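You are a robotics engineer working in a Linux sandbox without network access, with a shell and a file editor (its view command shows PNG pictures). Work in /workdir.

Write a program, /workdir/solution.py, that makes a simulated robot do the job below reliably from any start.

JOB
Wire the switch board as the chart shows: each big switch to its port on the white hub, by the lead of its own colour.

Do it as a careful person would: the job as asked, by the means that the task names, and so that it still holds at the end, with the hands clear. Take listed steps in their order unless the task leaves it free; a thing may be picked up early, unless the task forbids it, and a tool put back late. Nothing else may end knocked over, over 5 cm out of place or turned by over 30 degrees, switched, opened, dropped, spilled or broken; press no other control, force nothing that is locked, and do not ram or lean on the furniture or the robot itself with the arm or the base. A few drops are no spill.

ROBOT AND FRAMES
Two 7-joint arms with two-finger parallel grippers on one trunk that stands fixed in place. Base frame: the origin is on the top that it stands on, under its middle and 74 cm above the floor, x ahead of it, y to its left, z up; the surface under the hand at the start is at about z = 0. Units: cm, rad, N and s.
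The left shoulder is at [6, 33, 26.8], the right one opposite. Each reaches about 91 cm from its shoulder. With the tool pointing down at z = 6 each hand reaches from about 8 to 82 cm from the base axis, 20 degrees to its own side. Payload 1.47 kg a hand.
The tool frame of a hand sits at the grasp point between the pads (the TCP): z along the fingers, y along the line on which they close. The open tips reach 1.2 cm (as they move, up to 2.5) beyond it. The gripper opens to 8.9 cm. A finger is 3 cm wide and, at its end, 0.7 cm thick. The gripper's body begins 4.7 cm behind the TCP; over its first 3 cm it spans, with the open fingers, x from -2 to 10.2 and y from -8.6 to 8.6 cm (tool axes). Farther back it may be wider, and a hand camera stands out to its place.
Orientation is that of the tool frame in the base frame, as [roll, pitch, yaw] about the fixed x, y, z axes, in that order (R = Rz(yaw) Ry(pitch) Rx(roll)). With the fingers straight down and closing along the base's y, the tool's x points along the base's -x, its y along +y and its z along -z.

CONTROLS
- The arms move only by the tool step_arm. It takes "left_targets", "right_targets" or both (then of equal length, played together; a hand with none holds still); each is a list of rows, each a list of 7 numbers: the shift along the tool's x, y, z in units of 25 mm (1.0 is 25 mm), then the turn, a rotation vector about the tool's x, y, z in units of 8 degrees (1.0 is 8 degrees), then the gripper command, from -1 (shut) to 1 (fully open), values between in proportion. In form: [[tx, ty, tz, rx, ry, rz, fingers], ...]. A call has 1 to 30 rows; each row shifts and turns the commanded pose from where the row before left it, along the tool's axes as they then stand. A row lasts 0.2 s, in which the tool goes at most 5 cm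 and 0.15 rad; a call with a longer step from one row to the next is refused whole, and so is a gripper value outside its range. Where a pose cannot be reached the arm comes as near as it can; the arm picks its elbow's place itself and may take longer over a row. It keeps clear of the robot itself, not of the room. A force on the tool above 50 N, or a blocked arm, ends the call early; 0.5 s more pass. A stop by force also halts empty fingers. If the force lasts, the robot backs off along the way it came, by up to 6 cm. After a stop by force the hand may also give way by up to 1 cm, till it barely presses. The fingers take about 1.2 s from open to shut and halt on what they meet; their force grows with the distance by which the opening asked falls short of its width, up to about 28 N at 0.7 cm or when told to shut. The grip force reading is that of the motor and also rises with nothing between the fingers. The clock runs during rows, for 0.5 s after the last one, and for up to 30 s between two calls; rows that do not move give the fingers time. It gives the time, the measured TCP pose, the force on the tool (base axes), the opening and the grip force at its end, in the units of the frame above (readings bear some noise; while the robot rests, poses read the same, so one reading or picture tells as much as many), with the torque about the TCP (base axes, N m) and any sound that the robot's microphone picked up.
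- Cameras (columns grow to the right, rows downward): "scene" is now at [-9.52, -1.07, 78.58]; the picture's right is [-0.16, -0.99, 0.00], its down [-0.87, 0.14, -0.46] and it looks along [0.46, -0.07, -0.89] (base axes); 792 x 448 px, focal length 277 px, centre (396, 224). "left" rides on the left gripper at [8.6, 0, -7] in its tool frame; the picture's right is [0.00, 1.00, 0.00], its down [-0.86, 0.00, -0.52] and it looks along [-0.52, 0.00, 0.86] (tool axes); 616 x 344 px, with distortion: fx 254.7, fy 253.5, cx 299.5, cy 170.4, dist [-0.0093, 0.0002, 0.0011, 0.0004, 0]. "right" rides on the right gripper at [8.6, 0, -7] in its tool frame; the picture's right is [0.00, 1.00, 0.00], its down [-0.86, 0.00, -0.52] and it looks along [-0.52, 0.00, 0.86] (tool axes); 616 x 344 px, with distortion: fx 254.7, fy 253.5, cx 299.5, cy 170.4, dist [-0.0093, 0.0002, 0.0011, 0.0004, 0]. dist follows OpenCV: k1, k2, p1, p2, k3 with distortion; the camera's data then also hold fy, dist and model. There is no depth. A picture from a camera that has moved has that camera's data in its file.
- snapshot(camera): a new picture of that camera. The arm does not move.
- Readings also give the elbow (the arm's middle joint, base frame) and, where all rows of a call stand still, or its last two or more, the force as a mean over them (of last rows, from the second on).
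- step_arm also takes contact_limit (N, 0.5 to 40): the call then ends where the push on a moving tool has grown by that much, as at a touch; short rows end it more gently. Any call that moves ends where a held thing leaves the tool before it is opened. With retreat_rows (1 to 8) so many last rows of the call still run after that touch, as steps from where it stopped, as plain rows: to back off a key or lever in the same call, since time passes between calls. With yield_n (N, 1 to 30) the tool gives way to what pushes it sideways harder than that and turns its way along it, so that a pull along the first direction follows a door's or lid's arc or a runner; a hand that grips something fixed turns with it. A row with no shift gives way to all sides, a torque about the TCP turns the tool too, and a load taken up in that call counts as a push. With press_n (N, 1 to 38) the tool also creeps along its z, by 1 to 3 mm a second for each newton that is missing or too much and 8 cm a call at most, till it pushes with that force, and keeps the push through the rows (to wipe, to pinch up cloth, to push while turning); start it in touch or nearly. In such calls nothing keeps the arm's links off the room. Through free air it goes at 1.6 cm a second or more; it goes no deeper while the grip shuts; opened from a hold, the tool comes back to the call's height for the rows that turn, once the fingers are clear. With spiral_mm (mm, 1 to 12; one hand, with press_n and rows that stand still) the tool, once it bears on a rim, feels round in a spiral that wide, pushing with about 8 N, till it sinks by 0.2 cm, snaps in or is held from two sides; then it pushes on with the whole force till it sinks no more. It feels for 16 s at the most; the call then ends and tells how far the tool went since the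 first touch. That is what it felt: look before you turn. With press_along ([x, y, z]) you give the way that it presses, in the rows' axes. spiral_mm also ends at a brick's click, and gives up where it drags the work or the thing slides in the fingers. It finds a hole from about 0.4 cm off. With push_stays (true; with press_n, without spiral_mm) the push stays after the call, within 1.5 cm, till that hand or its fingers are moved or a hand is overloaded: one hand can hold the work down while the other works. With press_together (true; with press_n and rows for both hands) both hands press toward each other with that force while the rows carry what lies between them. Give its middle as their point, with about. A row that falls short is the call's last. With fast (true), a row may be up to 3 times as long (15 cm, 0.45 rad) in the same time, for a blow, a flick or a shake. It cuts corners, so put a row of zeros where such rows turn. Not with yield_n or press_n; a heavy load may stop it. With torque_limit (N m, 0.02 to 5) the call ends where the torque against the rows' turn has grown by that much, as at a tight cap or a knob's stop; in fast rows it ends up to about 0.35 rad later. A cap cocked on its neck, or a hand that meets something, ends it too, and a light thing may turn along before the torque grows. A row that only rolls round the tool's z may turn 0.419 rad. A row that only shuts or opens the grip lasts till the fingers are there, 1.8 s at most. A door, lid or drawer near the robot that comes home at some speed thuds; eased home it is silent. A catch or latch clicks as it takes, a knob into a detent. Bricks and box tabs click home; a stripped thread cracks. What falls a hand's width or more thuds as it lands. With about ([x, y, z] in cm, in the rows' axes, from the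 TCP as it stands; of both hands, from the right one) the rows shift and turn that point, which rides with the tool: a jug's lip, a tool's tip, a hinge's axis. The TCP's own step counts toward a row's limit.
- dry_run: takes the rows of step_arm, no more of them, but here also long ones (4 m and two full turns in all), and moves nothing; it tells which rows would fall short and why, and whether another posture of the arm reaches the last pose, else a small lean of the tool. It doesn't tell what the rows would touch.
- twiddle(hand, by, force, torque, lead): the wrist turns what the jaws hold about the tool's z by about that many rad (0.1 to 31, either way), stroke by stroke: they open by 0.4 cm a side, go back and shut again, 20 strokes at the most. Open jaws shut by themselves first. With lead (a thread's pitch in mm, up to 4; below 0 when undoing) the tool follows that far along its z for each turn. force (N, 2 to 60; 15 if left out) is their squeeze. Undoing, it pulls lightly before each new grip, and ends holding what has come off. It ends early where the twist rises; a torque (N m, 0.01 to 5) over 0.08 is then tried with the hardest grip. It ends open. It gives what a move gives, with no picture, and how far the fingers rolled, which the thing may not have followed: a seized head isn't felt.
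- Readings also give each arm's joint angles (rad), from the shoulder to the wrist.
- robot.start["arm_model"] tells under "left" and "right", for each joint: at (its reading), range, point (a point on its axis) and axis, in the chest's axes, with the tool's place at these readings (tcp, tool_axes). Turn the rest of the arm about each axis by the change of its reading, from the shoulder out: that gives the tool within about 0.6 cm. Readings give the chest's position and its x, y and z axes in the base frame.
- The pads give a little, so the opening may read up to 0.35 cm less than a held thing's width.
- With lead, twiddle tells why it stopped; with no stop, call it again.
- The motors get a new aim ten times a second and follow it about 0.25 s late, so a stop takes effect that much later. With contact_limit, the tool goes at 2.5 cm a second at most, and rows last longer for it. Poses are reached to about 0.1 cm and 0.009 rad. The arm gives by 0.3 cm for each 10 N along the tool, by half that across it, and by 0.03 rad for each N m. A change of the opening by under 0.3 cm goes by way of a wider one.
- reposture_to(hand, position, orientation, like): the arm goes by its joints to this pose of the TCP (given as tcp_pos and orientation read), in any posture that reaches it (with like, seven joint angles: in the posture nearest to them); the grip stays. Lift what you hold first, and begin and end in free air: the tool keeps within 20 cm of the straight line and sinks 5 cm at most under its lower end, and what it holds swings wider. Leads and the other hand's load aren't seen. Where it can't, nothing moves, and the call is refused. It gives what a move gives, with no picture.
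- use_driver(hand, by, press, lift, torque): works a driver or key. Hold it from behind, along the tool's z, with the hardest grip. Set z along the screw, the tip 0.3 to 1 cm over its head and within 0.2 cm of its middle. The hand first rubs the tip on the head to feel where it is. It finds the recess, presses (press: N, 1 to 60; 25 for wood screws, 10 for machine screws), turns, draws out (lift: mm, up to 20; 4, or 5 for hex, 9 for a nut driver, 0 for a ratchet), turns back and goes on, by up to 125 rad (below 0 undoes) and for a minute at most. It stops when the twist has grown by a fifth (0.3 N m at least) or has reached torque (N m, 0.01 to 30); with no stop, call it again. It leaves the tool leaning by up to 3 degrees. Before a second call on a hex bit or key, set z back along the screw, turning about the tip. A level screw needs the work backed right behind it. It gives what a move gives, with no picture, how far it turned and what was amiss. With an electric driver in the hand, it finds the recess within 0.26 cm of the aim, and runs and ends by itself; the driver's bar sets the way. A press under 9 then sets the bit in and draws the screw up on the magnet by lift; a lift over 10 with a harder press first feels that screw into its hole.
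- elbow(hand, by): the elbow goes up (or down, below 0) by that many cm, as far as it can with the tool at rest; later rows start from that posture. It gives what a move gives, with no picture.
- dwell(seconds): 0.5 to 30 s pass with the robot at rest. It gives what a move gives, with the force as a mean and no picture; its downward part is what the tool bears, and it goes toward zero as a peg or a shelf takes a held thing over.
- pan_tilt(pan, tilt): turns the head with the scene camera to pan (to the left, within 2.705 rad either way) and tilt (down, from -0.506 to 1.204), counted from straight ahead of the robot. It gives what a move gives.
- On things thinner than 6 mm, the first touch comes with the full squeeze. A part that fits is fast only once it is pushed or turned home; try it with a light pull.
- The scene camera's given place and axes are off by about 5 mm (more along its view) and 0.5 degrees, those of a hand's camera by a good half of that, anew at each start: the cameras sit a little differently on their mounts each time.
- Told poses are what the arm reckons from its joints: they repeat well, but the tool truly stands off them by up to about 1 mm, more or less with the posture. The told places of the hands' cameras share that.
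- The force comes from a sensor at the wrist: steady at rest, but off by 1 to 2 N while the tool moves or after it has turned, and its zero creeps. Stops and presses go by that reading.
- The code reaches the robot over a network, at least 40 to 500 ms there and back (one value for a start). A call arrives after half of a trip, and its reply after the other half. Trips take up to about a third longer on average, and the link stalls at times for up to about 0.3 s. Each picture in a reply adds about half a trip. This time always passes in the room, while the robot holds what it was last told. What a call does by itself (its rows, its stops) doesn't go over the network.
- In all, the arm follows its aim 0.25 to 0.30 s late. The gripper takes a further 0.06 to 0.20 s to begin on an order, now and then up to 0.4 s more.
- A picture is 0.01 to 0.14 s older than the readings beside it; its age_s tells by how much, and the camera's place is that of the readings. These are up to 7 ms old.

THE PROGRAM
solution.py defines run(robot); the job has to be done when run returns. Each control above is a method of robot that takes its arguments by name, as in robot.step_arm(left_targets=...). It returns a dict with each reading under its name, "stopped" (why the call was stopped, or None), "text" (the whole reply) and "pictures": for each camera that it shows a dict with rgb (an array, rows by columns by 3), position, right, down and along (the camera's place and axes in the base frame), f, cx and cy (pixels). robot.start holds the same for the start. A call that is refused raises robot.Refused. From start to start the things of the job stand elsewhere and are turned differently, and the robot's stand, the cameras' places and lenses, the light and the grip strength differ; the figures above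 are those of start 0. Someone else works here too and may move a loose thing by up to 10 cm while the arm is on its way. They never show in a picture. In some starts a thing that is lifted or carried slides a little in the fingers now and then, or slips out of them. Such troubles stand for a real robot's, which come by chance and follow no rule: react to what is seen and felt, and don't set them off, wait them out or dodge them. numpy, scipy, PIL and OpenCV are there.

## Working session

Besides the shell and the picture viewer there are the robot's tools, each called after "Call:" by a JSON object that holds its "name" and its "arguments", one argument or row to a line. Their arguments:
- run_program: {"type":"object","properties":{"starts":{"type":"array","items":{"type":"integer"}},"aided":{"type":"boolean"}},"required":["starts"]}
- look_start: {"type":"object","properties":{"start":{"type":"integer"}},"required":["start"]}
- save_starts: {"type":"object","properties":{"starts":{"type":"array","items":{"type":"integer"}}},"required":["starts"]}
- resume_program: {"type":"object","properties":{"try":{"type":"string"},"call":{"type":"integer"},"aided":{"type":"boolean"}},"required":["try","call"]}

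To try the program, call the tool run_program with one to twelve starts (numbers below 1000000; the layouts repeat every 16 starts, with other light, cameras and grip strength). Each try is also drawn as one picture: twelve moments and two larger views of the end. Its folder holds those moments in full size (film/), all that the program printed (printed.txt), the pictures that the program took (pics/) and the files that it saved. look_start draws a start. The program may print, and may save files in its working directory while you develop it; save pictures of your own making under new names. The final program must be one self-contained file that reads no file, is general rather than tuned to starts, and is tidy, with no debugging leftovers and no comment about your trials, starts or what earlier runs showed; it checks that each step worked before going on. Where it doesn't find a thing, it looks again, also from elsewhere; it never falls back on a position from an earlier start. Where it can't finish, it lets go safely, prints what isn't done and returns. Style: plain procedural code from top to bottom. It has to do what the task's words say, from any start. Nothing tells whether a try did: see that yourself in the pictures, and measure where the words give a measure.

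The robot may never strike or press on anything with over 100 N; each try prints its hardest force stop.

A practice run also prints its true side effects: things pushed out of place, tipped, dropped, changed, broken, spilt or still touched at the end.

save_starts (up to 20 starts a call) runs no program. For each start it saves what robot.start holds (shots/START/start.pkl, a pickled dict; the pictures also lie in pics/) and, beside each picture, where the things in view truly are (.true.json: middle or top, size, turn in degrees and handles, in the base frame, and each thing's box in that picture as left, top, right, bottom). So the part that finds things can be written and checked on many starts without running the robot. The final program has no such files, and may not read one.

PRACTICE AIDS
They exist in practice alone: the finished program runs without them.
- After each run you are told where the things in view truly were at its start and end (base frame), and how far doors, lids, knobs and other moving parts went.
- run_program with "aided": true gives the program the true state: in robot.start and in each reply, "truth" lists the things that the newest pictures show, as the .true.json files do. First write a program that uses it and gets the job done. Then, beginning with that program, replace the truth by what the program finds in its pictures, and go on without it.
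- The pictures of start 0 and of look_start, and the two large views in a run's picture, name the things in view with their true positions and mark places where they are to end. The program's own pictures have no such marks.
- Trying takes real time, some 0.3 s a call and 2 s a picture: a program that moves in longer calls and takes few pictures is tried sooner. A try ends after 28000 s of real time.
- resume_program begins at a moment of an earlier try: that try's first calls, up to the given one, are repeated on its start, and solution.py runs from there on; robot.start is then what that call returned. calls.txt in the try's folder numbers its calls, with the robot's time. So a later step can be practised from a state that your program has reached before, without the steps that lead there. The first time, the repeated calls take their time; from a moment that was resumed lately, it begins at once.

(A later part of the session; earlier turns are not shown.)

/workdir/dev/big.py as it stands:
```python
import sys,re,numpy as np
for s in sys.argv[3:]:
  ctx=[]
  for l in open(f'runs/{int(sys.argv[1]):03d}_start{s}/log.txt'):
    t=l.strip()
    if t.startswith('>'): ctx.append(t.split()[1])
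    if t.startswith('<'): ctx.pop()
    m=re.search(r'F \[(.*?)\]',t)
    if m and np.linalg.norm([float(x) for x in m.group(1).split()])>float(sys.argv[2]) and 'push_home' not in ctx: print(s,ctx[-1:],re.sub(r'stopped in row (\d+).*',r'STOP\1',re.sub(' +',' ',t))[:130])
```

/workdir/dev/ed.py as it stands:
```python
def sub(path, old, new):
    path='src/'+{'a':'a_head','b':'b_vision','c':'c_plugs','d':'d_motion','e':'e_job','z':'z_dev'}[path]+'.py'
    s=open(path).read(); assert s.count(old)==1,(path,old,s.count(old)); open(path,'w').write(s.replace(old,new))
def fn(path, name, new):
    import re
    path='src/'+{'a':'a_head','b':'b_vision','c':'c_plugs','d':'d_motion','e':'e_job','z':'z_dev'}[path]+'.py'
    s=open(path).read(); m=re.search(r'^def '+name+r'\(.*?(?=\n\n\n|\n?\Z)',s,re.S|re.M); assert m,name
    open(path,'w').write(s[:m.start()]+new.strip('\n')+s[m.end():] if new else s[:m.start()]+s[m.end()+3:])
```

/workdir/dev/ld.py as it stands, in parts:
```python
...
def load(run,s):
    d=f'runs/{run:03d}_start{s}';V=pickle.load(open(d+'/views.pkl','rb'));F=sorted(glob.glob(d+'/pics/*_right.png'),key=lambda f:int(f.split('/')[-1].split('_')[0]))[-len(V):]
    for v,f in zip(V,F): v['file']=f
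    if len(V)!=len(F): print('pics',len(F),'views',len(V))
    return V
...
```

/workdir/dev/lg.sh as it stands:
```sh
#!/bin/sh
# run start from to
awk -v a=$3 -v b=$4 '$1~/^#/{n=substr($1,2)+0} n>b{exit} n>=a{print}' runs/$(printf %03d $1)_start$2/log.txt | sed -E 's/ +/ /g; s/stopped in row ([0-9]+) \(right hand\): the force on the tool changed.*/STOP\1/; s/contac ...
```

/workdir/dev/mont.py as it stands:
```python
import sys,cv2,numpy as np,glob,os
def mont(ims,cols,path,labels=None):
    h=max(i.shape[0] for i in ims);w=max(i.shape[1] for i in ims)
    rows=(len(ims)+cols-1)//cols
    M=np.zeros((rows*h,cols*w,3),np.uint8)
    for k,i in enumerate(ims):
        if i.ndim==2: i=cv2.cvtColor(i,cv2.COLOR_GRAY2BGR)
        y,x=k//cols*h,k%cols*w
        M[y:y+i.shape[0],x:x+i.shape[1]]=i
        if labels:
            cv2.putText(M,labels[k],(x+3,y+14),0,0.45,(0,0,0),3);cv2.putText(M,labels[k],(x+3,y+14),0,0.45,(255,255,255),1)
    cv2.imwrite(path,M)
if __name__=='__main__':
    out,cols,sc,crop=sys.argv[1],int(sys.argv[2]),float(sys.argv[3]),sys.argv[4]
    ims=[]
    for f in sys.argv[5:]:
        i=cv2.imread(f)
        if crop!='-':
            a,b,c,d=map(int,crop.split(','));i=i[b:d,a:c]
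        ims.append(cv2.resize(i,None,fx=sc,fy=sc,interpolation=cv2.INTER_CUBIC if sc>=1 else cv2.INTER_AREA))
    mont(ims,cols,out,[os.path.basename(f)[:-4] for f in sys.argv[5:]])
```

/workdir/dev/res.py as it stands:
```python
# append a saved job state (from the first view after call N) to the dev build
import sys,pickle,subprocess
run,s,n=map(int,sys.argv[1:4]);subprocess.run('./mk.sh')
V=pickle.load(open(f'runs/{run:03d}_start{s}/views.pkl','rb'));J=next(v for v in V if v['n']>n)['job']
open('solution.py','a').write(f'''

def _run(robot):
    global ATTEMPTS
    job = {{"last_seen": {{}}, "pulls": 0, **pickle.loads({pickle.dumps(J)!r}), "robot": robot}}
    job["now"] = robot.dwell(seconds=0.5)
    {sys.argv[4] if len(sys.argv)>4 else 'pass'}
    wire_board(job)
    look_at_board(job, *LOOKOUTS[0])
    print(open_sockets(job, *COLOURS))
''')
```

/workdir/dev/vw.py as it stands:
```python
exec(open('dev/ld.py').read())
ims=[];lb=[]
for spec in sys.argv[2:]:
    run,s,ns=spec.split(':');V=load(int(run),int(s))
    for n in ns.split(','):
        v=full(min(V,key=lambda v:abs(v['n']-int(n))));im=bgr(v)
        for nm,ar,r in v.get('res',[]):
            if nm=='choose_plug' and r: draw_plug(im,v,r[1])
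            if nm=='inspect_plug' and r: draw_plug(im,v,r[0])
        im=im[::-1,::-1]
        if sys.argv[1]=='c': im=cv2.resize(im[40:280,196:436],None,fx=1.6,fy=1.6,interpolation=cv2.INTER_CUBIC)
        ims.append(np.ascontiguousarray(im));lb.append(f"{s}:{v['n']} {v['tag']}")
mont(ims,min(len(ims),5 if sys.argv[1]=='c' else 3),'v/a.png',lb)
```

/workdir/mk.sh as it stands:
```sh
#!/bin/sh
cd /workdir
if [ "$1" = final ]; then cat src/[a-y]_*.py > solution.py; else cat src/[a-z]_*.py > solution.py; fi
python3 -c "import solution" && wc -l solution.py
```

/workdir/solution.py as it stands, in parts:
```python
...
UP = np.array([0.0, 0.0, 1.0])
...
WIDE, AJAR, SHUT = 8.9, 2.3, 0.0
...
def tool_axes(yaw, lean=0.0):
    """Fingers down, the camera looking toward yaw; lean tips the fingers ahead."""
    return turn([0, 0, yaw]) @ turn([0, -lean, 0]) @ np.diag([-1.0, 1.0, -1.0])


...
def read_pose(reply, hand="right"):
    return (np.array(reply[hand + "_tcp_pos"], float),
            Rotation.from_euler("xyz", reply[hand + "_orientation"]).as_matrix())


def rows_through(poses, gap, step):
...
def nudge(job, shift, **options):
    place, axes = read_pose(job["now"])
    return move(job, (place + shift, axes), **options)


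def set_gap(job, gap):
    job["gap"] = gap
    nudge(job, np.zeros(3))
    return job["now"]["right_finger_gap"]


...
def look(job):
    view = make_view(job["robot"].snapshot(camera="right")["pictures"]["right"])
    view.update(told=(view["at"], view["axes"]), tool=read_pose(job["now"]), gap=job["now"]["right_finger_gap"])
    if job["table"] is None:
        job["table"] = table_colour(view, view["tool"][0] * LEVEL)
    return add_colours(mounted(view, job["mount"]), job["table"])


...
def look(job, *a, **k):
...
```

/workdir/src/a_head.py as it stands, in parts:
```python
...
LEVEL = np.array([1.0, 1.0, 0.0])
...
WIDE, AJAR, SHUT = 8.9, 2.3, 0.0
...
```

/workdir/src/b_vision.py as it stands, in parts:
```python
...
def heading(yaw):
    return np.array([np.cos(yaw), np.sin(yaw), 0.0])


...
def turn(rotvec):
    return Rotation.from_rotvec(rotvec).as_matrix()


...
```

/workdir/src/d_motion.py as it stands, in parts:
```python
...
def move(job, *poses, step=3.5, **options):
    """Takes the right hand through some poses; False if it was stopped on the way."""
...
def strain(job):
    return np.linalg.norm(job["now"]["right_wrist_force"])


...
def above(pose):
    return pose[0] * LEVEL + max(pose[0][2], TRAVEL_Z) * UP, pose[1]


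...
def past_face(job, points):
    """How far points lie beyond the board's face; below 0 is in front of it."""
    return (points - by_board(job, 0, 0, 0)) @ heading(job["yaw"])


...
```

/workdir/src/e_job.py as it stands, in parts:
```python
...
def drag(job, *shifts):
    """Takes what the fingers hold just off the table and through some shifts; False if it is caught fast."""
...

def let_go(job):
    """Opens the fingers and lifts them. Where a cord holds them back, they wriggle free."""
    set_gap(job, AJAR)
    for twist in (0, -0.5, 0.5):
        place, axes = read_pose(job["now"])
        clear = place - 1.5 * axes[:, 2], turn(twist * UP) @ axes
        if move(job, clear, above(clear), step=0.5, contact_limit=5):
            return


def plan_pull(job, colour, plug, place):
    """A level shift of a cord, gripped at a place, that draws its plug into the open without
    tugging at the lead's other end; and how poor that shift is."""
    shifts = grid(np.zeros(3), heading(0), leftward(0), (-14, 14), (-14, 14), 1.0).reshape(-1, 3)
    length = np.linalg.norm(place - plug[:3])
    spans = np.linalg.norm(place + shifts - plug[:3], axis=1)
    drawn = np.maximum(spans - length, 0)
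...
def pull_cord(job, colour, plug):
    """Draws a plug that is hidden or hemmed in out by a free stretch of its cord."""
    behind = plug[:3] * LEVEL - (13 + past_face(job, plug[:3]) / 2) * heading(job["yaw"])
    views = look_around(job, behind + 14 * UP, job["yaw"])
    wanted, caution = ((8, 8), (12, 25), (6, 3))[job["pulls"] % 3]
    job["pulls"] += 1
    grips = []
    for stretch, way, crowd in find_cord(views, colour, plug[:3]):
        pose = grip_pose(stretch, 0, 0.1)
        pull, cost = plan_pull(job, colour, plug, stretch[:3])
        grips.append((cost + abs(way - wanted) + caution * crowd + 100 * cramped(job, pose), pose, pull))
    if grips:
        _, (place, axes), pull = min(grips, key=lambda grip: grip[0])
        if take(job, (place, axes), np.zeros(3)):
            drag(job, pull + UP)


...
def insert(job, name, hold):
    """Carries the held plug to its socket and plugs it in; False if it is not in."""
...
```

View /workdir/v/a.png

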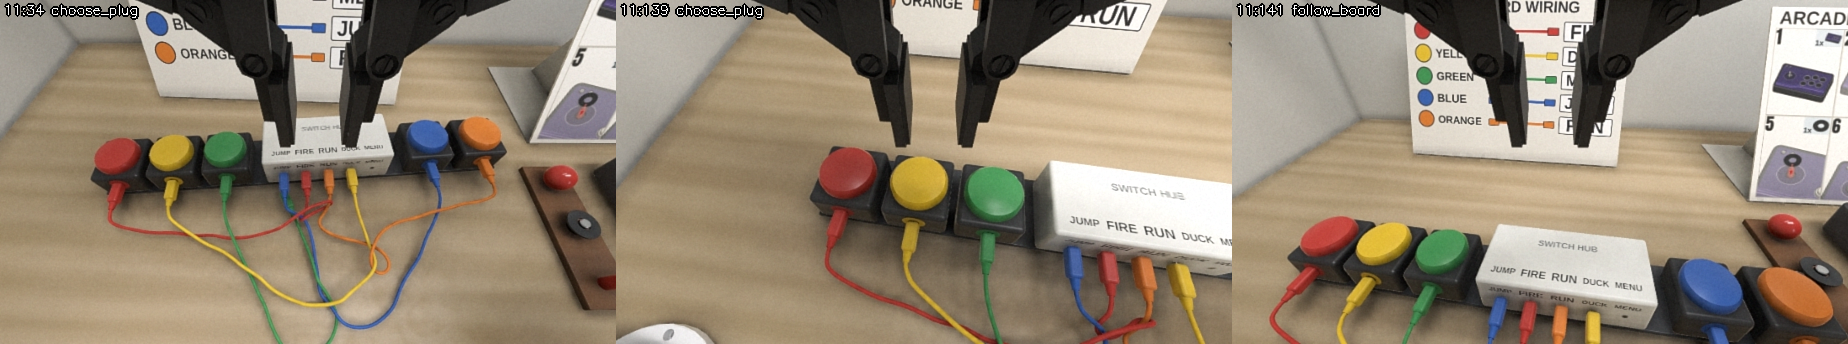

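```bash
cd /workdir && cat > dev/exp.py <<'E'
# append an experiment body to the dev build, with a saved job state
import sys,pickle,subprocess,textwrap
run,s,n=map(int,sys.argv[1:4]);subprocess.run('./mk.sh')
V=pickle.load(open(f'runs/{run:03d}_start{s}/views.pkl','rb'));J=[v for v in V if v['n']<=n][-1]['job']
open('solution.py','a').write(f'''

def _run(robot):
    job = {{**pickle.loads({pickle.dumps(J)!r}), "robot": robot}}
    job["now"] = robot.dwell(seconds=0.5)
'''+textwrap.indent(sys.stdin.read(),'    '))
E
python3 dev/exp.py 17 11 30 <<'E'
def side(n):
    cv2.imwrite(f"side{n}.png", robot.snapshot(camera="left")["pictures"]["left"]["rgb"][..., ::-1]); look(job)
p, A = read_pose(job["now"]); l, B = read_pose(job["now"], "left")
rows = rows_through([(l, B), (p + [-4, 16, 14], tool_axes(-1.3, 0.6)), (p + [-2, 11, 3], tool_axes(-1.3, 1.2))], WIDE, 3.5)
for i in range(0, len(rows), 30): robot.step_arm(left_targets=rows[i:i+30])
side(0)
set_gap(job, 5); side(1)
nudge(job, 2 * UP, contact_limit=3); side(2)
E
sed -n 518,521p runs/017_start11/calls.txt
```

```text
1270 solution.py
518 982.0 s step_arm
519 983.4 s step_arm
520 987.2 s step_arm
521 989.3 s step_arm
```

Call:
{"name": "resume_program", "arguments": {
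  "try": "017_start11",
  "call": 520
}}

```text
start 11: the program ran to its end; ended at 997 s after 10 calls; force stops 0; side effects: switch yellow lead is still touched; picture: runs/018_start11/film.png
truly, at the start (base frame, cm): yellow lead middle [17.6, 22.0, 0.3]; yellow plug middle [28.9, 26.9, 0.6], turned 100.0 degrees; yellow plug middle [29.9, 21.5, 0.6], turned 100.0 degrees; red lead middle [19.5, 13.7, 0.3]; red plug middle [31.7, 14.6, 0.6], turned 81.0 degrees; red plug middle [30.9, 9.1, 0.6], turned 81.0 degrees; orange lead middle [24.5, -4.1, 0.3]; orange plug middle [33.1, 4.7, 0.6], turned 123.0 degrees; orange plug middle [36.0, 0.0, 0.6], turned 123.0 degrees; green lead middle [21.4, -15.6, 0.4]; green plug middle [31.5, -8.5, 0.6], turned 112.0 degrees; green plug middle [33.4, -13.4, 0.6], turned 113.0 degrees; blue lead middle [22.0, -18.1, 0.3]; blue plug middle [34.4, -18.5, 0.6], turned 77.0 degrees; blue plug middle [32.8, -23.7, 0.6], turned 79.0 degrees; wiring chart middle [59.0, 4.0, 14.0], turned -92.0 degrees
truly, at the end (base frame, cm): yellow lead middle [30.7, 3.0, 6.9]; yellow plug middle [40.0, 17.2, 3.3], turned 94.0 degrees; yellow plug middle [40.0, -6.2, 3.4], turned 90.0 degrees; red lead middle [34.8, 8.3, 3.0]; red plug middle [40.0, 24.3, 3.3], turned 91.0 degrees; red plug middle [40.0, -0.2, 3.3], turned 89.0 degrees; orange lead middle [33.0, -10.5, 5.0]; orange plug middle [40.0, -3.2, 3.3], turned 89.0 degrees; orange plug middle [40.0, -24.6, 3.3], turned 88.0 degrees; green lead middle [27.9, 3.0, 1.3]; green plug middle [40.0, 10.3, 3.3], turned 90.0 degrees; green plug middle [38.4, 0.8, 0.6], turned 97.0 degrees; blue lead middle [29.6, -6.7, 1.7]; blue plug middle [39.9, 2.7, 3.3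], turned 91.0 degrees; blue plug middle [40.0, -17.2, 3.3], turned 90.0 degrees; switch board middle [45.1, -0.2, 3.1], turned -90.0 degrees
 t 995.9 cpu 0
```

```bash
cd /workdir && python3 - <<'E'
import sys,glob,cv2
sys.path.insert(0,'dev')
from mont import mont
F=sorted(glob.glob('runs/018_start11/side*.png'))[:2]+sorted(glob.glob('runs/018_start11/pics/*right.png'))[-3:-2]
mont([cv2.imread(f)[::-1,::-1].copy() for f in F],3,'v/a.png',['']*3)
E
```

```text
(no output)
```

View /workdir/v/a.png

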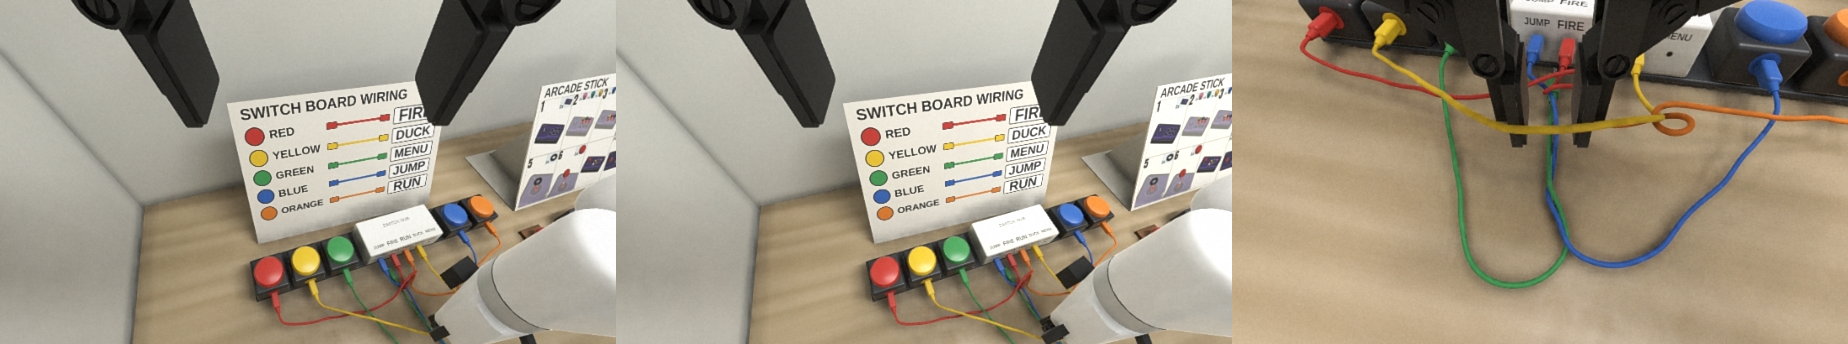

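```bash
cd /workdir && cat > /tmp/e7.py <<'E'
exec(open('dev/ed.py').read())
fn('e','let_go','''
def let_go(job):
    """Opens the fingers and lifts them clear. They leave toward the board, which slackens a cord
    that has looped round them; if one still holds them back, they give way to it and wriggle."""
    set_gap(job, AJAR)
    for twist in (0, -0.5, 0.5, 0):
        place, axes = read_pose(job["now"])
        clear = place - 1.5 * axes[:, 2], turn(twist * UP) @ axes
        inward = np.clip(-past_face(job, place) - 4, 0, 10) * heading(job["yaw"])
        high = above(clear)[0]
        if move(job, clear, (high + inward / 2, clear[1]), (high * LEVEL + inward + 14 * UP, clear[1]),
                step=0.5, contact_limit=3.5) and strain(job) < 2.5:
            return
        force = np.array(job["now"]["right_wrist_force"])
        nudge(job, 3 * force * LEVEL / max(strain(job), 1), step=0.35, contact_limit=3)
''')
sub('e','drag(job, pull + UP)','drag(job, 3.5 * UP, pull + 3.5 * UP, pull + UP)')
E
python3 /tmp/e7.py; python3 dev/res.py 14 11 490 'ATTEMPTS=6; job["last_seen"]["green"]=np.array([34.8,.15,.6,.3,0,0])'
```

```text
1276 solution.py
```

Call:
{"name": "resume_program", "arguments": {
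  "try": "014_start11",
  "call": 490,
  "aided": true
}}

```text
start 11: the program ran to its end; ended at 1216 s after 154 calls; force stops 0; side effects: none; picture: runs/019_start11/film.png
truly, at the start (base frame, cm): yellow lead middle [17.6, 22.0, 0.3]; yellow plug middle [28.9, 26.9, 0.6], turned 100.0 degrees; yellow plug middle [29.9, 21.5, 0.6], turned 100.0 degrees; red lead middle [19.5, 13.7, 0.3]; red plug middle [31.7, 14.6, 0.6], turned 81.0 degrees; red plug middle [30.9, 9.1, 0.6], turned 81.0 degrees; orange lead middle [24.5, -4.1, 0.3]; orange plug middle [33.1, 4.7, 0.6], turned 123.0 degrees; orange plug middle [36.0, 0.0, 0.6], turned 123.0 degrees; green lead middle [21.4, -15.6, 0.4]; green plug middle [31.5, -8.5, 0.6], turned 112.0 degrees; green plug middle [33.4, -13.4, 0.6], turned 113.0 degrees; blue lead middle [22.0, -18.1, 0.3]; blue plug middle [34.4, -18.5, 0.6], turned 77.0 degrees; blue plug middle [32.8, -23.7, 0.6], turned 79.0 degrees; wiring chart middle [59.0, 4.0, 14.0], turned -92.0 degrees
truly, at the end (base frame, cm): yellow lead middle [30.9, 2.7, 2.1]; yellow plug middle [40.0, 17.3, 3.3], turned 91.0 degrees; yellow plug middle [40.0, -6.2, 3.3], turned 91.0 degrees; red lead middle [34.8, 8.3, 2.9]; red plug middle [40.0, 24.3, 3.3], turned 91.0 degrees; red plug middle [40.0, -0.2, 3.3], turned 90.0 degrees; orange lead middle [32.9, -11.4, 2.2]; orange plug middle [40.0, -3.2, 3.3], turned 89.0 degrees; orange plug middle [40.0, -24.7, 3.3], turned 90.0 degrees; green lead middle [26.0, 7.0, 0.9]; green plug middle [40.0, 10.3, 3.3], turned 90.0 degrees; green plug middle [34.4, 1.4, 0.6], turned 105.0 degrees; blue lead middle [30.4, -5.9, 1.3]; blue plug middle [39.9, 2.7, 3.3], turned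 91.0 degrees; blue plug middle [40.0, -17.2, 3.3], turned 90.0 degrees; switch board middle [45.1, -0.2, 3.1], turned -90.0 degrees
[4]
~~gg~ggg t 1215.3 cpu 15
```

```bash
cd /workdir && python3 dev/why.py 19 11 | cut -c1-200;  awk '/> pull_cord/{p=1} p{print} /< pull_cord/{p=0}' runs/019_start11/log.txt | grep -B1 -A3 "< take" | grep -E "#|take" | sed -E 's/ +/ /g; s/stopped in row ([0-9]+) \(right hand\): the force on the tool changed.*/STOP\1/; s/contact_limit/cl/' | cut -c1-120; python3 dev/vw.py f 19:11:$(grep -E "look .* (pull_cord|inspect)" runs/019_start11/log.txt | awk 'NR%3==0{printf "%s,",$2}' | sed 's/,$//')
```

```text
11 #55 green > 4 F | insp [38.35 0.28 1.01 -0. -0.27 0.2 ] alNone #68 take STOP   PULL
11 #80 green > 4 F | insp [33.35 2.12 0.82 0.05 -0.04 -0.17] al-1.10 d([-2.95 -1.14], [-2.9 -2.14]) #90 take STOP   take!
11 #97 green > 4 F | insp [33.58 1.51 0.6 0.08 0. 0. ] alNone #110 take STOP   #113 pull_cord STOP   PULL
11 #120 green > 4 F | insp [33.88 2.27 0.6 0.28 0. 0. ] al-2.00 d([-2.95 -2.41], [-2.95 -2.41])
11 #140 green > 4 F | insp [33.7 2.17 0.6 0.31 0. 0. ] al-2.00 d([-0.13 2.06], [-2.41 -2.34]) #150 take STOP   take!
 #42 t 996.10 [29.17 -0.54 2.51] R[ 0.13 0. -0. ] F [-0.9 -0.2 0.2] gap 0.35 j7 -2.75 {}
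 < take True 
 #43 t 997.10 [29.19 -0.55 2.82] R[ 0.13 0. -0. ] F [-1.1 -0.5 0.1] gap 0.35 j7 -2.74 {}
 #44 t 1001.00 [28.35 -0.51 6.33] R[ 0.13 0. -0. ] F [ 1.7 0.4 -0.4] gap 0.35 j7 -2.56 {cl:4.29} STOP16
 #69 t 1046.70 [21.82 -1.06 2.51] R[-0.72 0.01 -0. ] F [ 0.1 -0.3 0.2] gap 0.29 j7 -1.56 {}
 < take True 
 #70 t 1047.70 [21.8 -1.08 2.76] R[-0.72 0.01 -0. ] F [ 0.1 -0.4 0.3] gap 0.29 j7 -1.54 {}
 #71 t 1054.40 [20.36 5.38 6.36] R[-0.72 0.01 -0. ] F [ 0.4 -0.4 0.3] gap 0.29 j7 -1.45 {cl:4.99}
 #72 t 1061.20 [18.79 12.9 3.9 ] R[-0.72 0.01 -0. ] F [ 0.7 -0.3 0. ] gap 0.29 j7 -1.54 {cl:4.99}
 #111 t 1130.20 [30.61 1.37 2.53] R[ 0.09 0. -0. ] F [ 0.2 -0.4 -0.2] gap 0.45 j7 -1.65 {}
 < take True 
 #112 t 1131.20 [30.57 1.38 2.82] R[ 0.09 0. -0. ] F [ 0. 0. -0.5] gap 0.45 j7 -1.65 {}
 #113 t 1135.30 [29.49 1.45 6.34] R[ 0.09 0. -0. ] F [ 2.2 -0.5 -1. ] gap 0.45 j7 -1.70 {cl:5.00} STOP17
```

View /workdir/v/a.png

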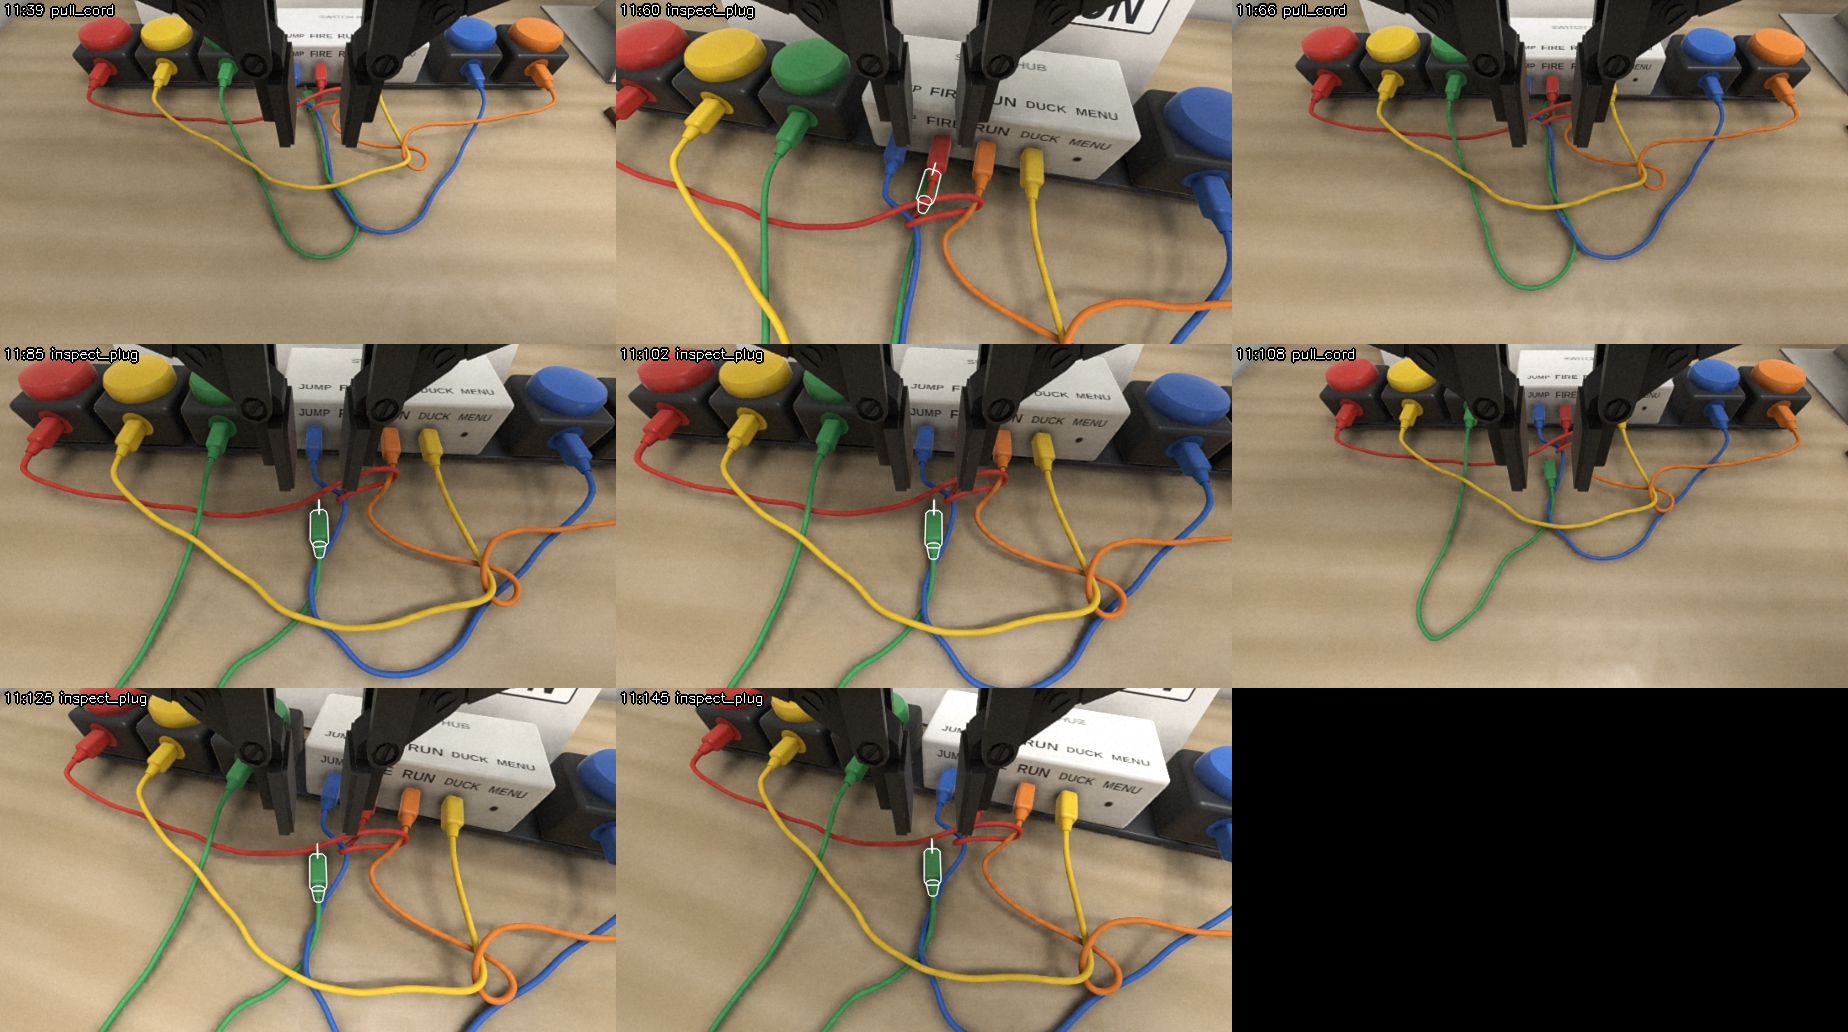

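```bash
cd /workdir && dev/lg.sh 19 11 85 90 120 | grep -E "take|#"; dev/lg.sh 19 11 145 150 120 | grep -E "take|#"; python3 - <<'E'
exec(open('dev/ed.py').read())
sub('e','((8, 8), (12, 25), (6, 3))','((8, 25), (13, 25), (6, 10))')
E
./mk.sh
```

```text
 #86 t 1085.20 [29.3 0.96 9.53] R[ 0.05 -0. 0.01] F [ 0.6 -0.2 0.4] gap 0.38 j7 -1.80 {}
 #87 t 1089.10 [29.27 0.93 4.06] R[0.05 0. 0. ] F [0.1 0. 0. ] gap 0.38 j7 -1.70 {cl:4.75}
 #88 t 1091.90 [32.31 2.1 4.06] R[ 0.05 0.01 -0.01] F [-0.5 -0.2 -0.3] gap 0.38 j7 -1.73 {cl:5.40}
 #89 t 1093.30 [32.3 2.1 4.06] R[ 0.05 -0.01 -0.01] F [ 0. 0.2 -0.1] gap 2.27 j7 -1.72 {}
 #90 t 1094.70 [32.3 2.1 3.68] R[ 0.04 -0. -0. ] F [0.3 0.6 1. ] gap 2.27 j7 -1.71 {cl:5.28} STOP3
 < take False 
 #146 t 1197.50 [31.69 3.61 9.49] R[ 0.31 0. -0.01] F [ 0.3 -0.2 -0.3] gap 0.29 j7 -2.62 {}
 #147 t 1201.40 [31.73 3.57 4.04] R[ 0.31 -0. 0. ] F [0.2 0.1 0. ] gap 0.29 j7 -2.77 {cl:5.03}
 #148 t 1203.40 [31.71 1.64 4.12] R[ 0.31 -0. 0. ] F [-0.2 0.1 -0.2] gap 0.29 j7 -2.76 {cl:5.28}
 #149 t 1204.80 [31.73 1.62 4.12] R[ 0.31 -0. 0. ] F [-0.2 0.4 -0.1] gap 2.27 j7 -2.76 {}
 #150 t 1206.20 [31.8 1.64 3.71] R[ 0.31 -0. -0. ] F [-0.4 0.4 1.3] gap 2.27 j7 -2.77 {cl:5.04} STOP3
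 < take False 
1276 solution.py
```

Call:
{"name": "run_program", "arguments": {
  "starts": [11,9,7,13,14,5],
  "aided": true
}}

```text
start 11: the program ran to its end; ended at 681 s after 355 calls; force stops 0; side effects: none; picture: runs/020_start11/film.png
truly, at the start (base frame, cm): yellow lead middle [17.6, 22.0, 0.3]; yellow plug middle [28.9, 26.9, 0.6], turned 100.0 degrees; yellow plug middle [29.9, 21.5, 0.6], turned 100.0 degrees; red lead middle [19.5, 13.7, 0.3]; red plug middle [31.7, 14.6, 0.6], turned 81.0 degrees; red plug middle [30.9, 9.1, 0.6], turned 81.0 degrees; orange lead middle [24.5, -4.1, 0.3]; orange plug middle [33.1, 4.7, 0.6], turned 123.0 degrees; orange plug middle [36.0, 0.0, 0.6], turned 123.0 degrees; green lead middle [21.4, -15.6, 0.4]; green plug middle [31.5, -8.5, 0.6], turned 112.0 degrees; green plug middle [33.4, -13.4, 0.6], turned 113.0 degrees; blue lead middle [22.0, -18.1, 0.3]; blue plug middle [34.4, -18.5, 0.6], turned 77.0 degrees; blue plug middle [32.8, -23.7, 0.6], turned 79.0 degrees; wiring chart middle [59.0, 4.0, 14.0], turned -92.0 degrees
truly, at the end (base frame, cm): yellow lead middle [29.7, 5.2, 1.8]; yellow plug middle [40.0, 17.3, 3.3], turned 90.0 degrees; yellow plug middle [40.0, -6.2, 3.3], turned 90.0 degrees; red lead middle [29.9, 11.9, 1.6]; red plug middle [40.0, 24.3, 3.3], turned 90.0 degrees; red plug middle [40.0, -0.2, 3.3], turned 90.0 degrees; orange lead middle [30.8, -10.6, 1.9]; orange plug middle [40.0, -3.2, 3.3], turned 90.0 degrees; orange plug middle [40.0, -24.7, 3.3], turned 90.0 degrees; green lead middle [30.8, -0.8, 1.6]; green plug middle [40.0, 10.3, 3.3], turned 91.0 degrees; green plug middle [40.0, -9.2, 3.3], turned 90.0 degrees; blue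 lead middle [29.4, -7.4, 1.9]; blue plug middle [40.0, 2.8, 3.3], turned 90.0 degrees; blue plug middle [40.0, -17.2, 3.3], turned 90.0 degrees; switch board middle [45.1, -0.2, 3.1], turned -90.0 degrees
OOGGRRBBYY t 680.2 cpu 37

start 9: the program ran to its end; ended at 749 s after 414 calls; force stops 0; side effects: none; picture: runs/020_start9/film.png
truly, at the start (base frame, cm): yellow lead middle [21.0, 14.3, 0.3]; yellow plug middle [32.7, 18.1, 0.6], turned 95.0 degrees; yellow plug middle [33.1, 12.6, 0.6], turned 95.0 degrees; red lead middle [30.2, 18.2, 0.3]; red plug middle [42.5, 19.2, 0.6], turned 81.0 degrees; red plug middle [41.6, 13.7, 0.6], turned 81.0 degrees; orange lead middle [27.1, 1.7, 0.3]; orange plug middle [39.2, 4.0, 0.6], turned 88.0 degrees; orange plug middle [39.0, -1.5, 0.6], turned 88.0 degrees; green lead middle [25.9, -16.7, 0.3]; green plug middle [36.0, -9.6, 0.6], turned 112.0 degrees; green plug middle [38.0, -14.7, 0.6], turned 112.0 degrees; blue lead middle [30.5, -30.8, 0.7]; blue plug middle [40.3, -24.2, 0.6], turned 116.0 degrees; blue plug middle [42.7, -29.2, 0.6], turned 116.0 degrees; switch board middle [51.0, 1.0, 3.1], turned -90.0 degrees
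truly, at the end (base frame, cm): yellow lead middle [35.7, 6.4, 1.5]; yellow plug middle [45.9, 18.5, 3.3], turned 90.0 degrees; yellow plug middle [45.9, -5.0, 3.3], turned 90.0 degrees; red lead middle [35.8, 13.3, 1.6]; red plug middle [45.9, 25.5, 3.3], turned 90.0 degrees; red plug middle [45.9, 1.0, 3.3], turned 90.0 degrees; orange lead middle [35.3, -12.3, 1.5]; orange plug middle [45.9, -2.0, 3.3], turned 90.0 degrees; orange plug middle [45.9, -23.5, 3.3], turned 90.0 degrees; green lead middle [35.1, 1.3, 1.4]; green plug middle [45.9, 11.5, 3.3], turned 90.0 degrees; green plug middle [45.9, -8.0, 3.3], turned 90.0 degrees; blue lead middle [34.9, -5.7, 1.8]; blue plug middle [45.9, 4.0, 3.3], turned 90.0 degrees; blue plug middle [45.9, -16.0, 3.3], turned 90.0 degrees; switch board middle [51.0, 1.0, 3.1], turned -90.0 degrees
OOG~gGYYrRrRBbB t 748.5 cpu 47

start 7: the program ran to its end; ended at 766 s after 392 calls; force stops 0; side effects: none; picture: runs/020_start7/film.png
truly, at the start (base frame, cm): yellow lead middle [27.6, 29.8, 0.3]; yellow plug middle [39.5, 32.6, 0.6], turned 90.0 degrees; yellow plug middle [39.5, 27.1, 0.6], turned 90.0 degrees; red lead middle [23.0, 17.3, 0.3]; red plug middle [35.2, 16.6, 0.6], turned 74.0 degrees; red plug middle [33.7, 11.4, 0.6], turned 74.0 degrees; orange lead middle [29.0, 7.4, 0.3]; orange plug middle [41.3, 8.0, 0.6], turned 80.0 degrees; orange plug middle [40.3, 2.6, 0.6], turned 80.0 degrees; green lead middle [25.0, -4.8, 0.3]; green plug middle [36.8, -1.3, 0.6], turned 94.0 degrees; green plug middle [37.2, -6.8, 0.6], turned 94.0 degrees; blue lead middle [24.1, -15.2, 0.3]; blue plug middle [36.3, -14.4, 0.6], turned 81.0 degrees; blue plug middle [35.5, -19.8, 0.6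], turned 81.0 degrees; switch board middle [50.1, 8.5, 3.1], turned -90.0 degrees
truly, at the end (base frame, cm): yellow lead middle [35.1, 15.1, 1.8]; yellow plug middle [45.0, 26.0, 3.3], turned 91.0 degrees; yellow plug middle [45.1, 2.5, 3.3], turned 90.0 degrees; red lead middle [36.0, 19.0, 1.5]; red plug middle [44.9, 33.0, 3.3], turned 90.0 degrees; red plug middle [45.0, 8.5, 3.3], turned 90.0 degrees; orange lead middle [35.2, -2.8, 1.6]; orange plug middle [45.0, 5.5, 3.3], turned 90.0 degrees; orange plug middle [45.1, -16.0, 3.3], turned 90.0 degrees; green lead middle [36.0, 5.5, 2.1]; green plug middle [45.0, 19.0, 3.3], turned 91.0 degrees; green plug middle [45.1, -0.5, 3.3], turned 91.0 degrees; blue lead middle [34.2, 1.5, 1.6]; blue plug middle [45.0, 11.5, 3.3], turned 90.0 degrees; blue plug middle [45.1, -8.5, 3.3], turned 90.0 degrees; switch board middle [50.1, 8.5, 3.1], turned -90.0 degrees
OORRGGBBYyyY t 765.0 cpu 41

start 13: the program ran to its end; ended at 1306 s after 669 calls; force stops 0; side effects: none; picture: runs/020_start13/film.png
truly, at the start (base frame, cm): yellow lead middle [24.9, 17.7, 0.3]; yellow plug middle [35.0, 24.6, 0.6], turned 111.0 degrees; yellow plug middle [37.0, 19.4, 0.6], turned 111.0 degrees; red lead middle [18.1, 8.5, 0.3]; red plug middle [29.8, 12.7, 0.6], turned 98.0 degrees; red plug middle [30.0, 7.7, 0.6], turned 99.0 degrees; orange lead middle [21.6, 3.9, 0.3]; orange plug middle [34.5, 3.7, 0.6], turned 86.0 degrees; orange plug middle [32.2, -0.5, 0.6], turned 76.0 degrees; green lead middle [23.3, -4.8, 0.3]; green plug middle [35.1, -8.5, 0.6], turned 59.0 degrees; green plug middle [32.1, -13.2, 0.6], turned 58.0 degrees; blue lead middle [20.4, -19.7, 0.3]; blue plug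 middle [32.6, -21.1, 0.6], turned 71.0 degrees; blue plug middle [30.7, -26.3, 0.6], turned 71.0 degrees; wiring chart middle [59.8, -0.1, 14.0], turned -92.0 degrees
truly, at the end (base frame, cm): yellow lead middle [31.1, 7.8, 2.0]; yellow plug middle [40.8, 18.5, 3.3], turned 90.0 degrees; yellow plug middle [40.9, -5.0, 3.3], turned 90.0 degrees; red lead middle [33.4, 10.5, 2.6]; red plug middle [40.9, 25.5, 3.3], turned -89.0 degrees; red plug middle [40.9, 1.0, 3.3], turned 81.0 degrees; orange lead middle [32.9, -8.4, 2.5]; orange plug middle [40.9, -2.0, 3.3], turned 89.0 degrees; orange plug middle [40.9, -23.5, 3.3], turned 89.0 degrees; green lead middle [31.3, -0.8, 1.9]; green plug middle [40.9, 11.5, 3.3], turned 90.0 degrees; green plug middle [40.9, -8.0, 3.3], turned 90.0 degrees; blue lead middle [30.0, -5.7, 2.0]; blue plug middle [40.9, 4.0, 3.3], turned 90.0 degrees; blue plug middle [40.9, -16.0, 3.3], turned 90.0 degrees; switch board middle [46.0, 1.0, 3.1], turned -90.0 degrees
OOrGGRrrrrr~rrBBYYrrr~r~rR t 1306.0 cpu 95

start 14: the program ran to its end; ended at 651 s after 378 calls; force stops 0; side effects: none; picture: runs/020_start14/film.png
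truly, at the start (base frame, cm): yellow lead middle [24.8, 23.5, 0.3]; yellow plug middle [36.2, 28.0, 0.6], turned 99.0 degrees; yellow plug middle [37.1, 22.6, 0.6], turned 99.0 degrees; red lead middle [19.6, 7.9, 0.3]; red plug middle [30.5, 13.5, 0.6], turned 104.0 degrees; red plug middle [31.9, 8.2, 0.6], turned 104.0 degrees; orange lead middle [22.2, -3.3, 0.3]; orange plug middle [33.0, 2.6, 0.6], turned 106.0 degrees; orange plug middle [34.5, -2.7, 0.6], turned 106.0 degrees; green lead middle [25.1, -13.2, 0.3]; green plug middle [35.4, -8.0, 0.6], turned 95.0 degrees; green plug middle [37.9, -13.1, 0.6], turned 103.0 degrees; blue lead middle [16.0, -15.7, 0.3]; blue plug middle [27.8, -11.8, 0.6], turned 99.0 degrees; blue plug middle [28.1, -17.1, 0.6], turned 97.0 degrees; wiring chart middle [59.1, 1.1, 14.0], turned -90.0 degrees
truly, at the end (base frame, cm): yellow lead middle [31.0, 7.7, 1.8]; yellow plug middle [40.9, 18.5, 3.3], turned 90.0 degrees; yellow plug middle [40.9, -5.0, 3.3], turned 90.0 degrees; red lead middle [31.3, 11.9, 1.4]; red plug middle [40.9, 25.5, 3.3], turned 90.0 degrees; red plug middle [40.9, 1.0, 3.3], turned 90.0 degrees; orange lead middle [30.6, -11.1, 1.7]; orange plug middle [40.9, -2.0, 3.3], turned 89.0 degrees; orange plug middle [40.9, -23.5, 3.3], turned 89.0 degrees; green lead middle [30.3, 1.0, 1.3]; green plug middle [40.9, 11.5, 3.3], turned 90.0 degrees; green plug middle [40.9, -8.0, 3.3], turned 90.0 degrees; blue lead middle [30.4, -7.6, 1.8]; blue plug middle [40.9, 4.0, 3.3], turned 91.0 degrees; blue plug middle [40.9, -16.0, 3.3], turned 90.0 degrees; switch board middle [46.0, 1.0, 3.1], turned -90.0 degrees
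OOGGbRRBBYyY t 650.9 cpu 42

start 5: the program ran to its end; ended at 868 s after 423 calls; force stops 1, the hardest at 50 N; side effects: none; picture: runs/020_start5/film.png
truly, at the start (base frame, cm): yellow lead middle [17.2, 20.8, 0.3]; yellow plug middle [28.0, 26.6, 0.6], turned 105.0 degrees; yellow plug middle [29.4, 21.2, 0.6], turned 105.0 degrees; red lead middle [19.8, 5.0, 0.3]; red plug middle [29.6, 12.5, 0.6], turned 113.0 degrees; red plug middle [31.8, 7.5, 0.6], turned 113.0 degrees; orange lead middle [22.3, -0.3, 0.3]; orange plug middle [34.4, 2.1, 0.6], turned 97.0 degrees; orange plug middle [34.1, -3.1, 0.6], turned 88.0 degrees; green lead middle [20.1, -9.8, 0.3]; green plug middle [31.8, -6.2, 0.6], turned 94.0 degrees; green plug middle [32.3, -11.7, 0.6], turned 94.0 degrees; blue lead middle [14.5, -16.5, 0.3]; blue plug middle [26.8, -16.6, 0.6], turned 75.0 degrees; blue plug middle [25.4, -21.9, 0.6], turned 76.0 degrees; switch board middle [45.1, -0.4, 3.1], turned -91.0 degrees
truly, at the end (base frame, cm): yellow lead middle [29.7, 5.2, 1.8]; yellow plug middle [40.3, 17.2, 3.3], turned 89.0 degrees; yellow plug middle [39.8, -6.3, 3.3], turned 89.0 degrees; red lead middle [33.1, 9.1, 2.3]; red plug middle [39.9, -0.3, 3.3], turned 89.0 degrees; red plug middle [40.4, 24.2, 3.3], turned 90.0 degrees; orange lead middle [31.8, -9.6, 1.9]; orange plug middle [39.9, -3.3, 3.3], turned 88.0 degrees; orange plug middle [39.5, -24.8, 3.3], turned 88.0 degrees; green lead middle [29.2, 0.5, 1.1]; green plug middle [40.1, 10.2, 3.3], turned 89.0 degrees; green plug middle [39.8, -9.3, 3.3], turned 89.0 degrees; blue lead middle [28.9, -6.9, 1.7]; blue plug middle [40.0, 2.7, 3.3], turned 89.0 degrees; blue plug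 middle [39.6, -17.3, 3.3], turned 89.0 degrees; switch board middle [45.1, -0.4, 3.1], turned -91.0 degrees
OOGGrRrrrRBBYY t 867.7 cpu 50
```

```bash
cd /workdir; cp -r src src_020; python3 dev/why.py 20 13 5 7 9 14 | cut -c1-220; python3 dev/big.py 20 5 13 5 | head
```

```text
13 #79 red > 1 F | insp [35.94 -0.88 1.19 0.63 -0.24 -0.04] al-2.00 d([-1.58 1.33], [-3.38 1.26]) #89 take STOP   take!
13 #196 red > red F | insp [29. 12.17 0.6 1.25 0. 0. ] al-0.60 d([0. 0.], [-3.48 0.62]) h0.96/1.20/0.09
13 #220 red > red F | insp [24.56 13.44 0.6 0.79 0. 0. ] al-0.60 d([0. 0.], [-3.54 -0.])
13 #245 red > red F | insp [20.95 13.3 0.89 1.05 0.14 0. ] al-0.60 d([0. 0.], [ 1.61 -3.23])
13 #269 red > red F | insp [22.25 10.31 0.6 1. 0. 0. ] al-0.60 d([0. 0.], [ 1.43 -3.31])
13 #294 red > red F | insp [21.74 9.06 0.6 1.1 0. 0. ] al-0.60 d([0. 0.], [1.59 3.12])
13 #319 red > red F | insp [23. 12.14 0.6 0.93 0. 0. ] alNone PULL
13 #346 red > red F | insp [20.11 4.19 0.6 1.1 0. 0. ] al-0.60 d([0. 0.], [-3.58 -0.42])
13 #367 blue > 0 T | insp [ 32.29 -21. 0.6 -0.33 0. 0. ] al-0.60 d([-1.27 -0.62], [-2.98 2.09]) h0.99/1.20/-0.12 h0.99/1.20/-0.05 REGRIP
13 #494 red > red F | insp [16.54 3.77 0.6 1.49 0. 0. ] al-0.60 d([0. 0.], [-2.28 2.7])
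13 #515 red > red F | insp [14.28 6.52 0.6 1.6 0. 0. ] al-0.60 d([0. 0.], [ 2.09 -2.94])
13 #534 red > red F | insp [16.26 3.64 0.6 1.63 0. 0. ] al-0.60 d([0. 0.], [ 2.17 -2.88])
13 #558 red > red F | insp None #571 take STOP   PULL
13 #590 red > red F | insp [12.97 -5.17 0.6 2.05 0. 0. ] alNone PULL
13 #615 red > red T | insp [ 25.73 -17.25 0.84 -2.88 -0.18 -0.01] al-0.60 d([0. 0.], [-3.51 -0.43]) h1.00/1.20/-0.27 h1.00/1.20/0.28 REGRIP
5 #16 orange > orange T | insp [33.89 -3.07 0.6 -0.04 0. 0. ] al-0.60 d([0. 0.], [-3.5 0.14]) #23 take STOP   h0.99/1.20/-0.18 h1.00/1.20/-0.10 spiral
5 #129 red > 1 F | insp [28.09 8.77 0.6 1.08 0. 0. ] al-3.00 d([-2.44 0.73], [-3.59 -0.36]) #139 take STOP  
5 #178 red > red F | insp [29.12 9.28 0.6 1.34 0. 0. ] al-0.60 d([-0.49 0.11], [-3.52 0.31]) h0.96/1.20/0.02
5 #207 red > red F | insp [25.15 10.22 0.6 1.49 0. 0. ] al-0.60 d([0. 0.], [-3.49 0.29]) h0.97/1.20/0.06
5 #237 red > red F | insp [21.3 11.07 0.6 1.58 0. 0. ] al-0.60 d([0. 0.], [ 2.02 -2.99]) h0.97/1.20/0.05
5 #321 blue > blue T | insp [ 25.62 -21.57 0.6 -1.11 0. 0. ] al-0.60 d([0. 0.], [-3.12 1.81]) h0.99/1.20/-0.11 h0.99/1.20/0.04 spiral !!#340
7 #297 yellow > yellow F | insp [40.24 32.94 0.6 0.96 0. 0. ] al-1.10 d([-2.34 1.02], [-3.84 -4.63]) #307 take STOP   take!
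7 #314 yellow > yellow F | insp [40.23 32.96 0.6 0.96 0. 0. ] al-1.10 d([-0.41 0.29], [-2.73 -4.8]) h0.96/1.20/-0.59
9 #101 green > 4 F | insp [ 45.37 -20.55 0.6 -1.04 0. 0. ] alNone #114 take STOP   PULL
9 #208 red > red F | insp [42.2 19.21 0.6 -0.17 0. 0. ] al-2.00 d([-2.21 1.9], [-3.78 1.66])
9 #263 red > 1 F | insp [41.62 13.35 0.6 0.11 0. 0. ] al-2.00 d([-1.05 0.39], [-3.48 -0.39])
9 #345 blue > blue F | insp [ 42.5 -29.08 0.6 -0.95 0. 0. ] al-2.00 d([-0.41 -0.29], [-4.31 4.3])
14 #137 blue > blue F | insp [ 27.79 -17.19 0.6 0.12 0. 0. ] al-0.60 d([-1.37 -1.17], [-3.41 -0.92]) h0.98/1.32/-0.13 #153 insert STOP   #154  STOP   #155  STOP  
14 #310 yellow > yellow F | insp [36.55 27.77 0.6 1.03 0. 0. ] al-4.00 d([-1.54 0.35], [-4.39 -4.36])
```

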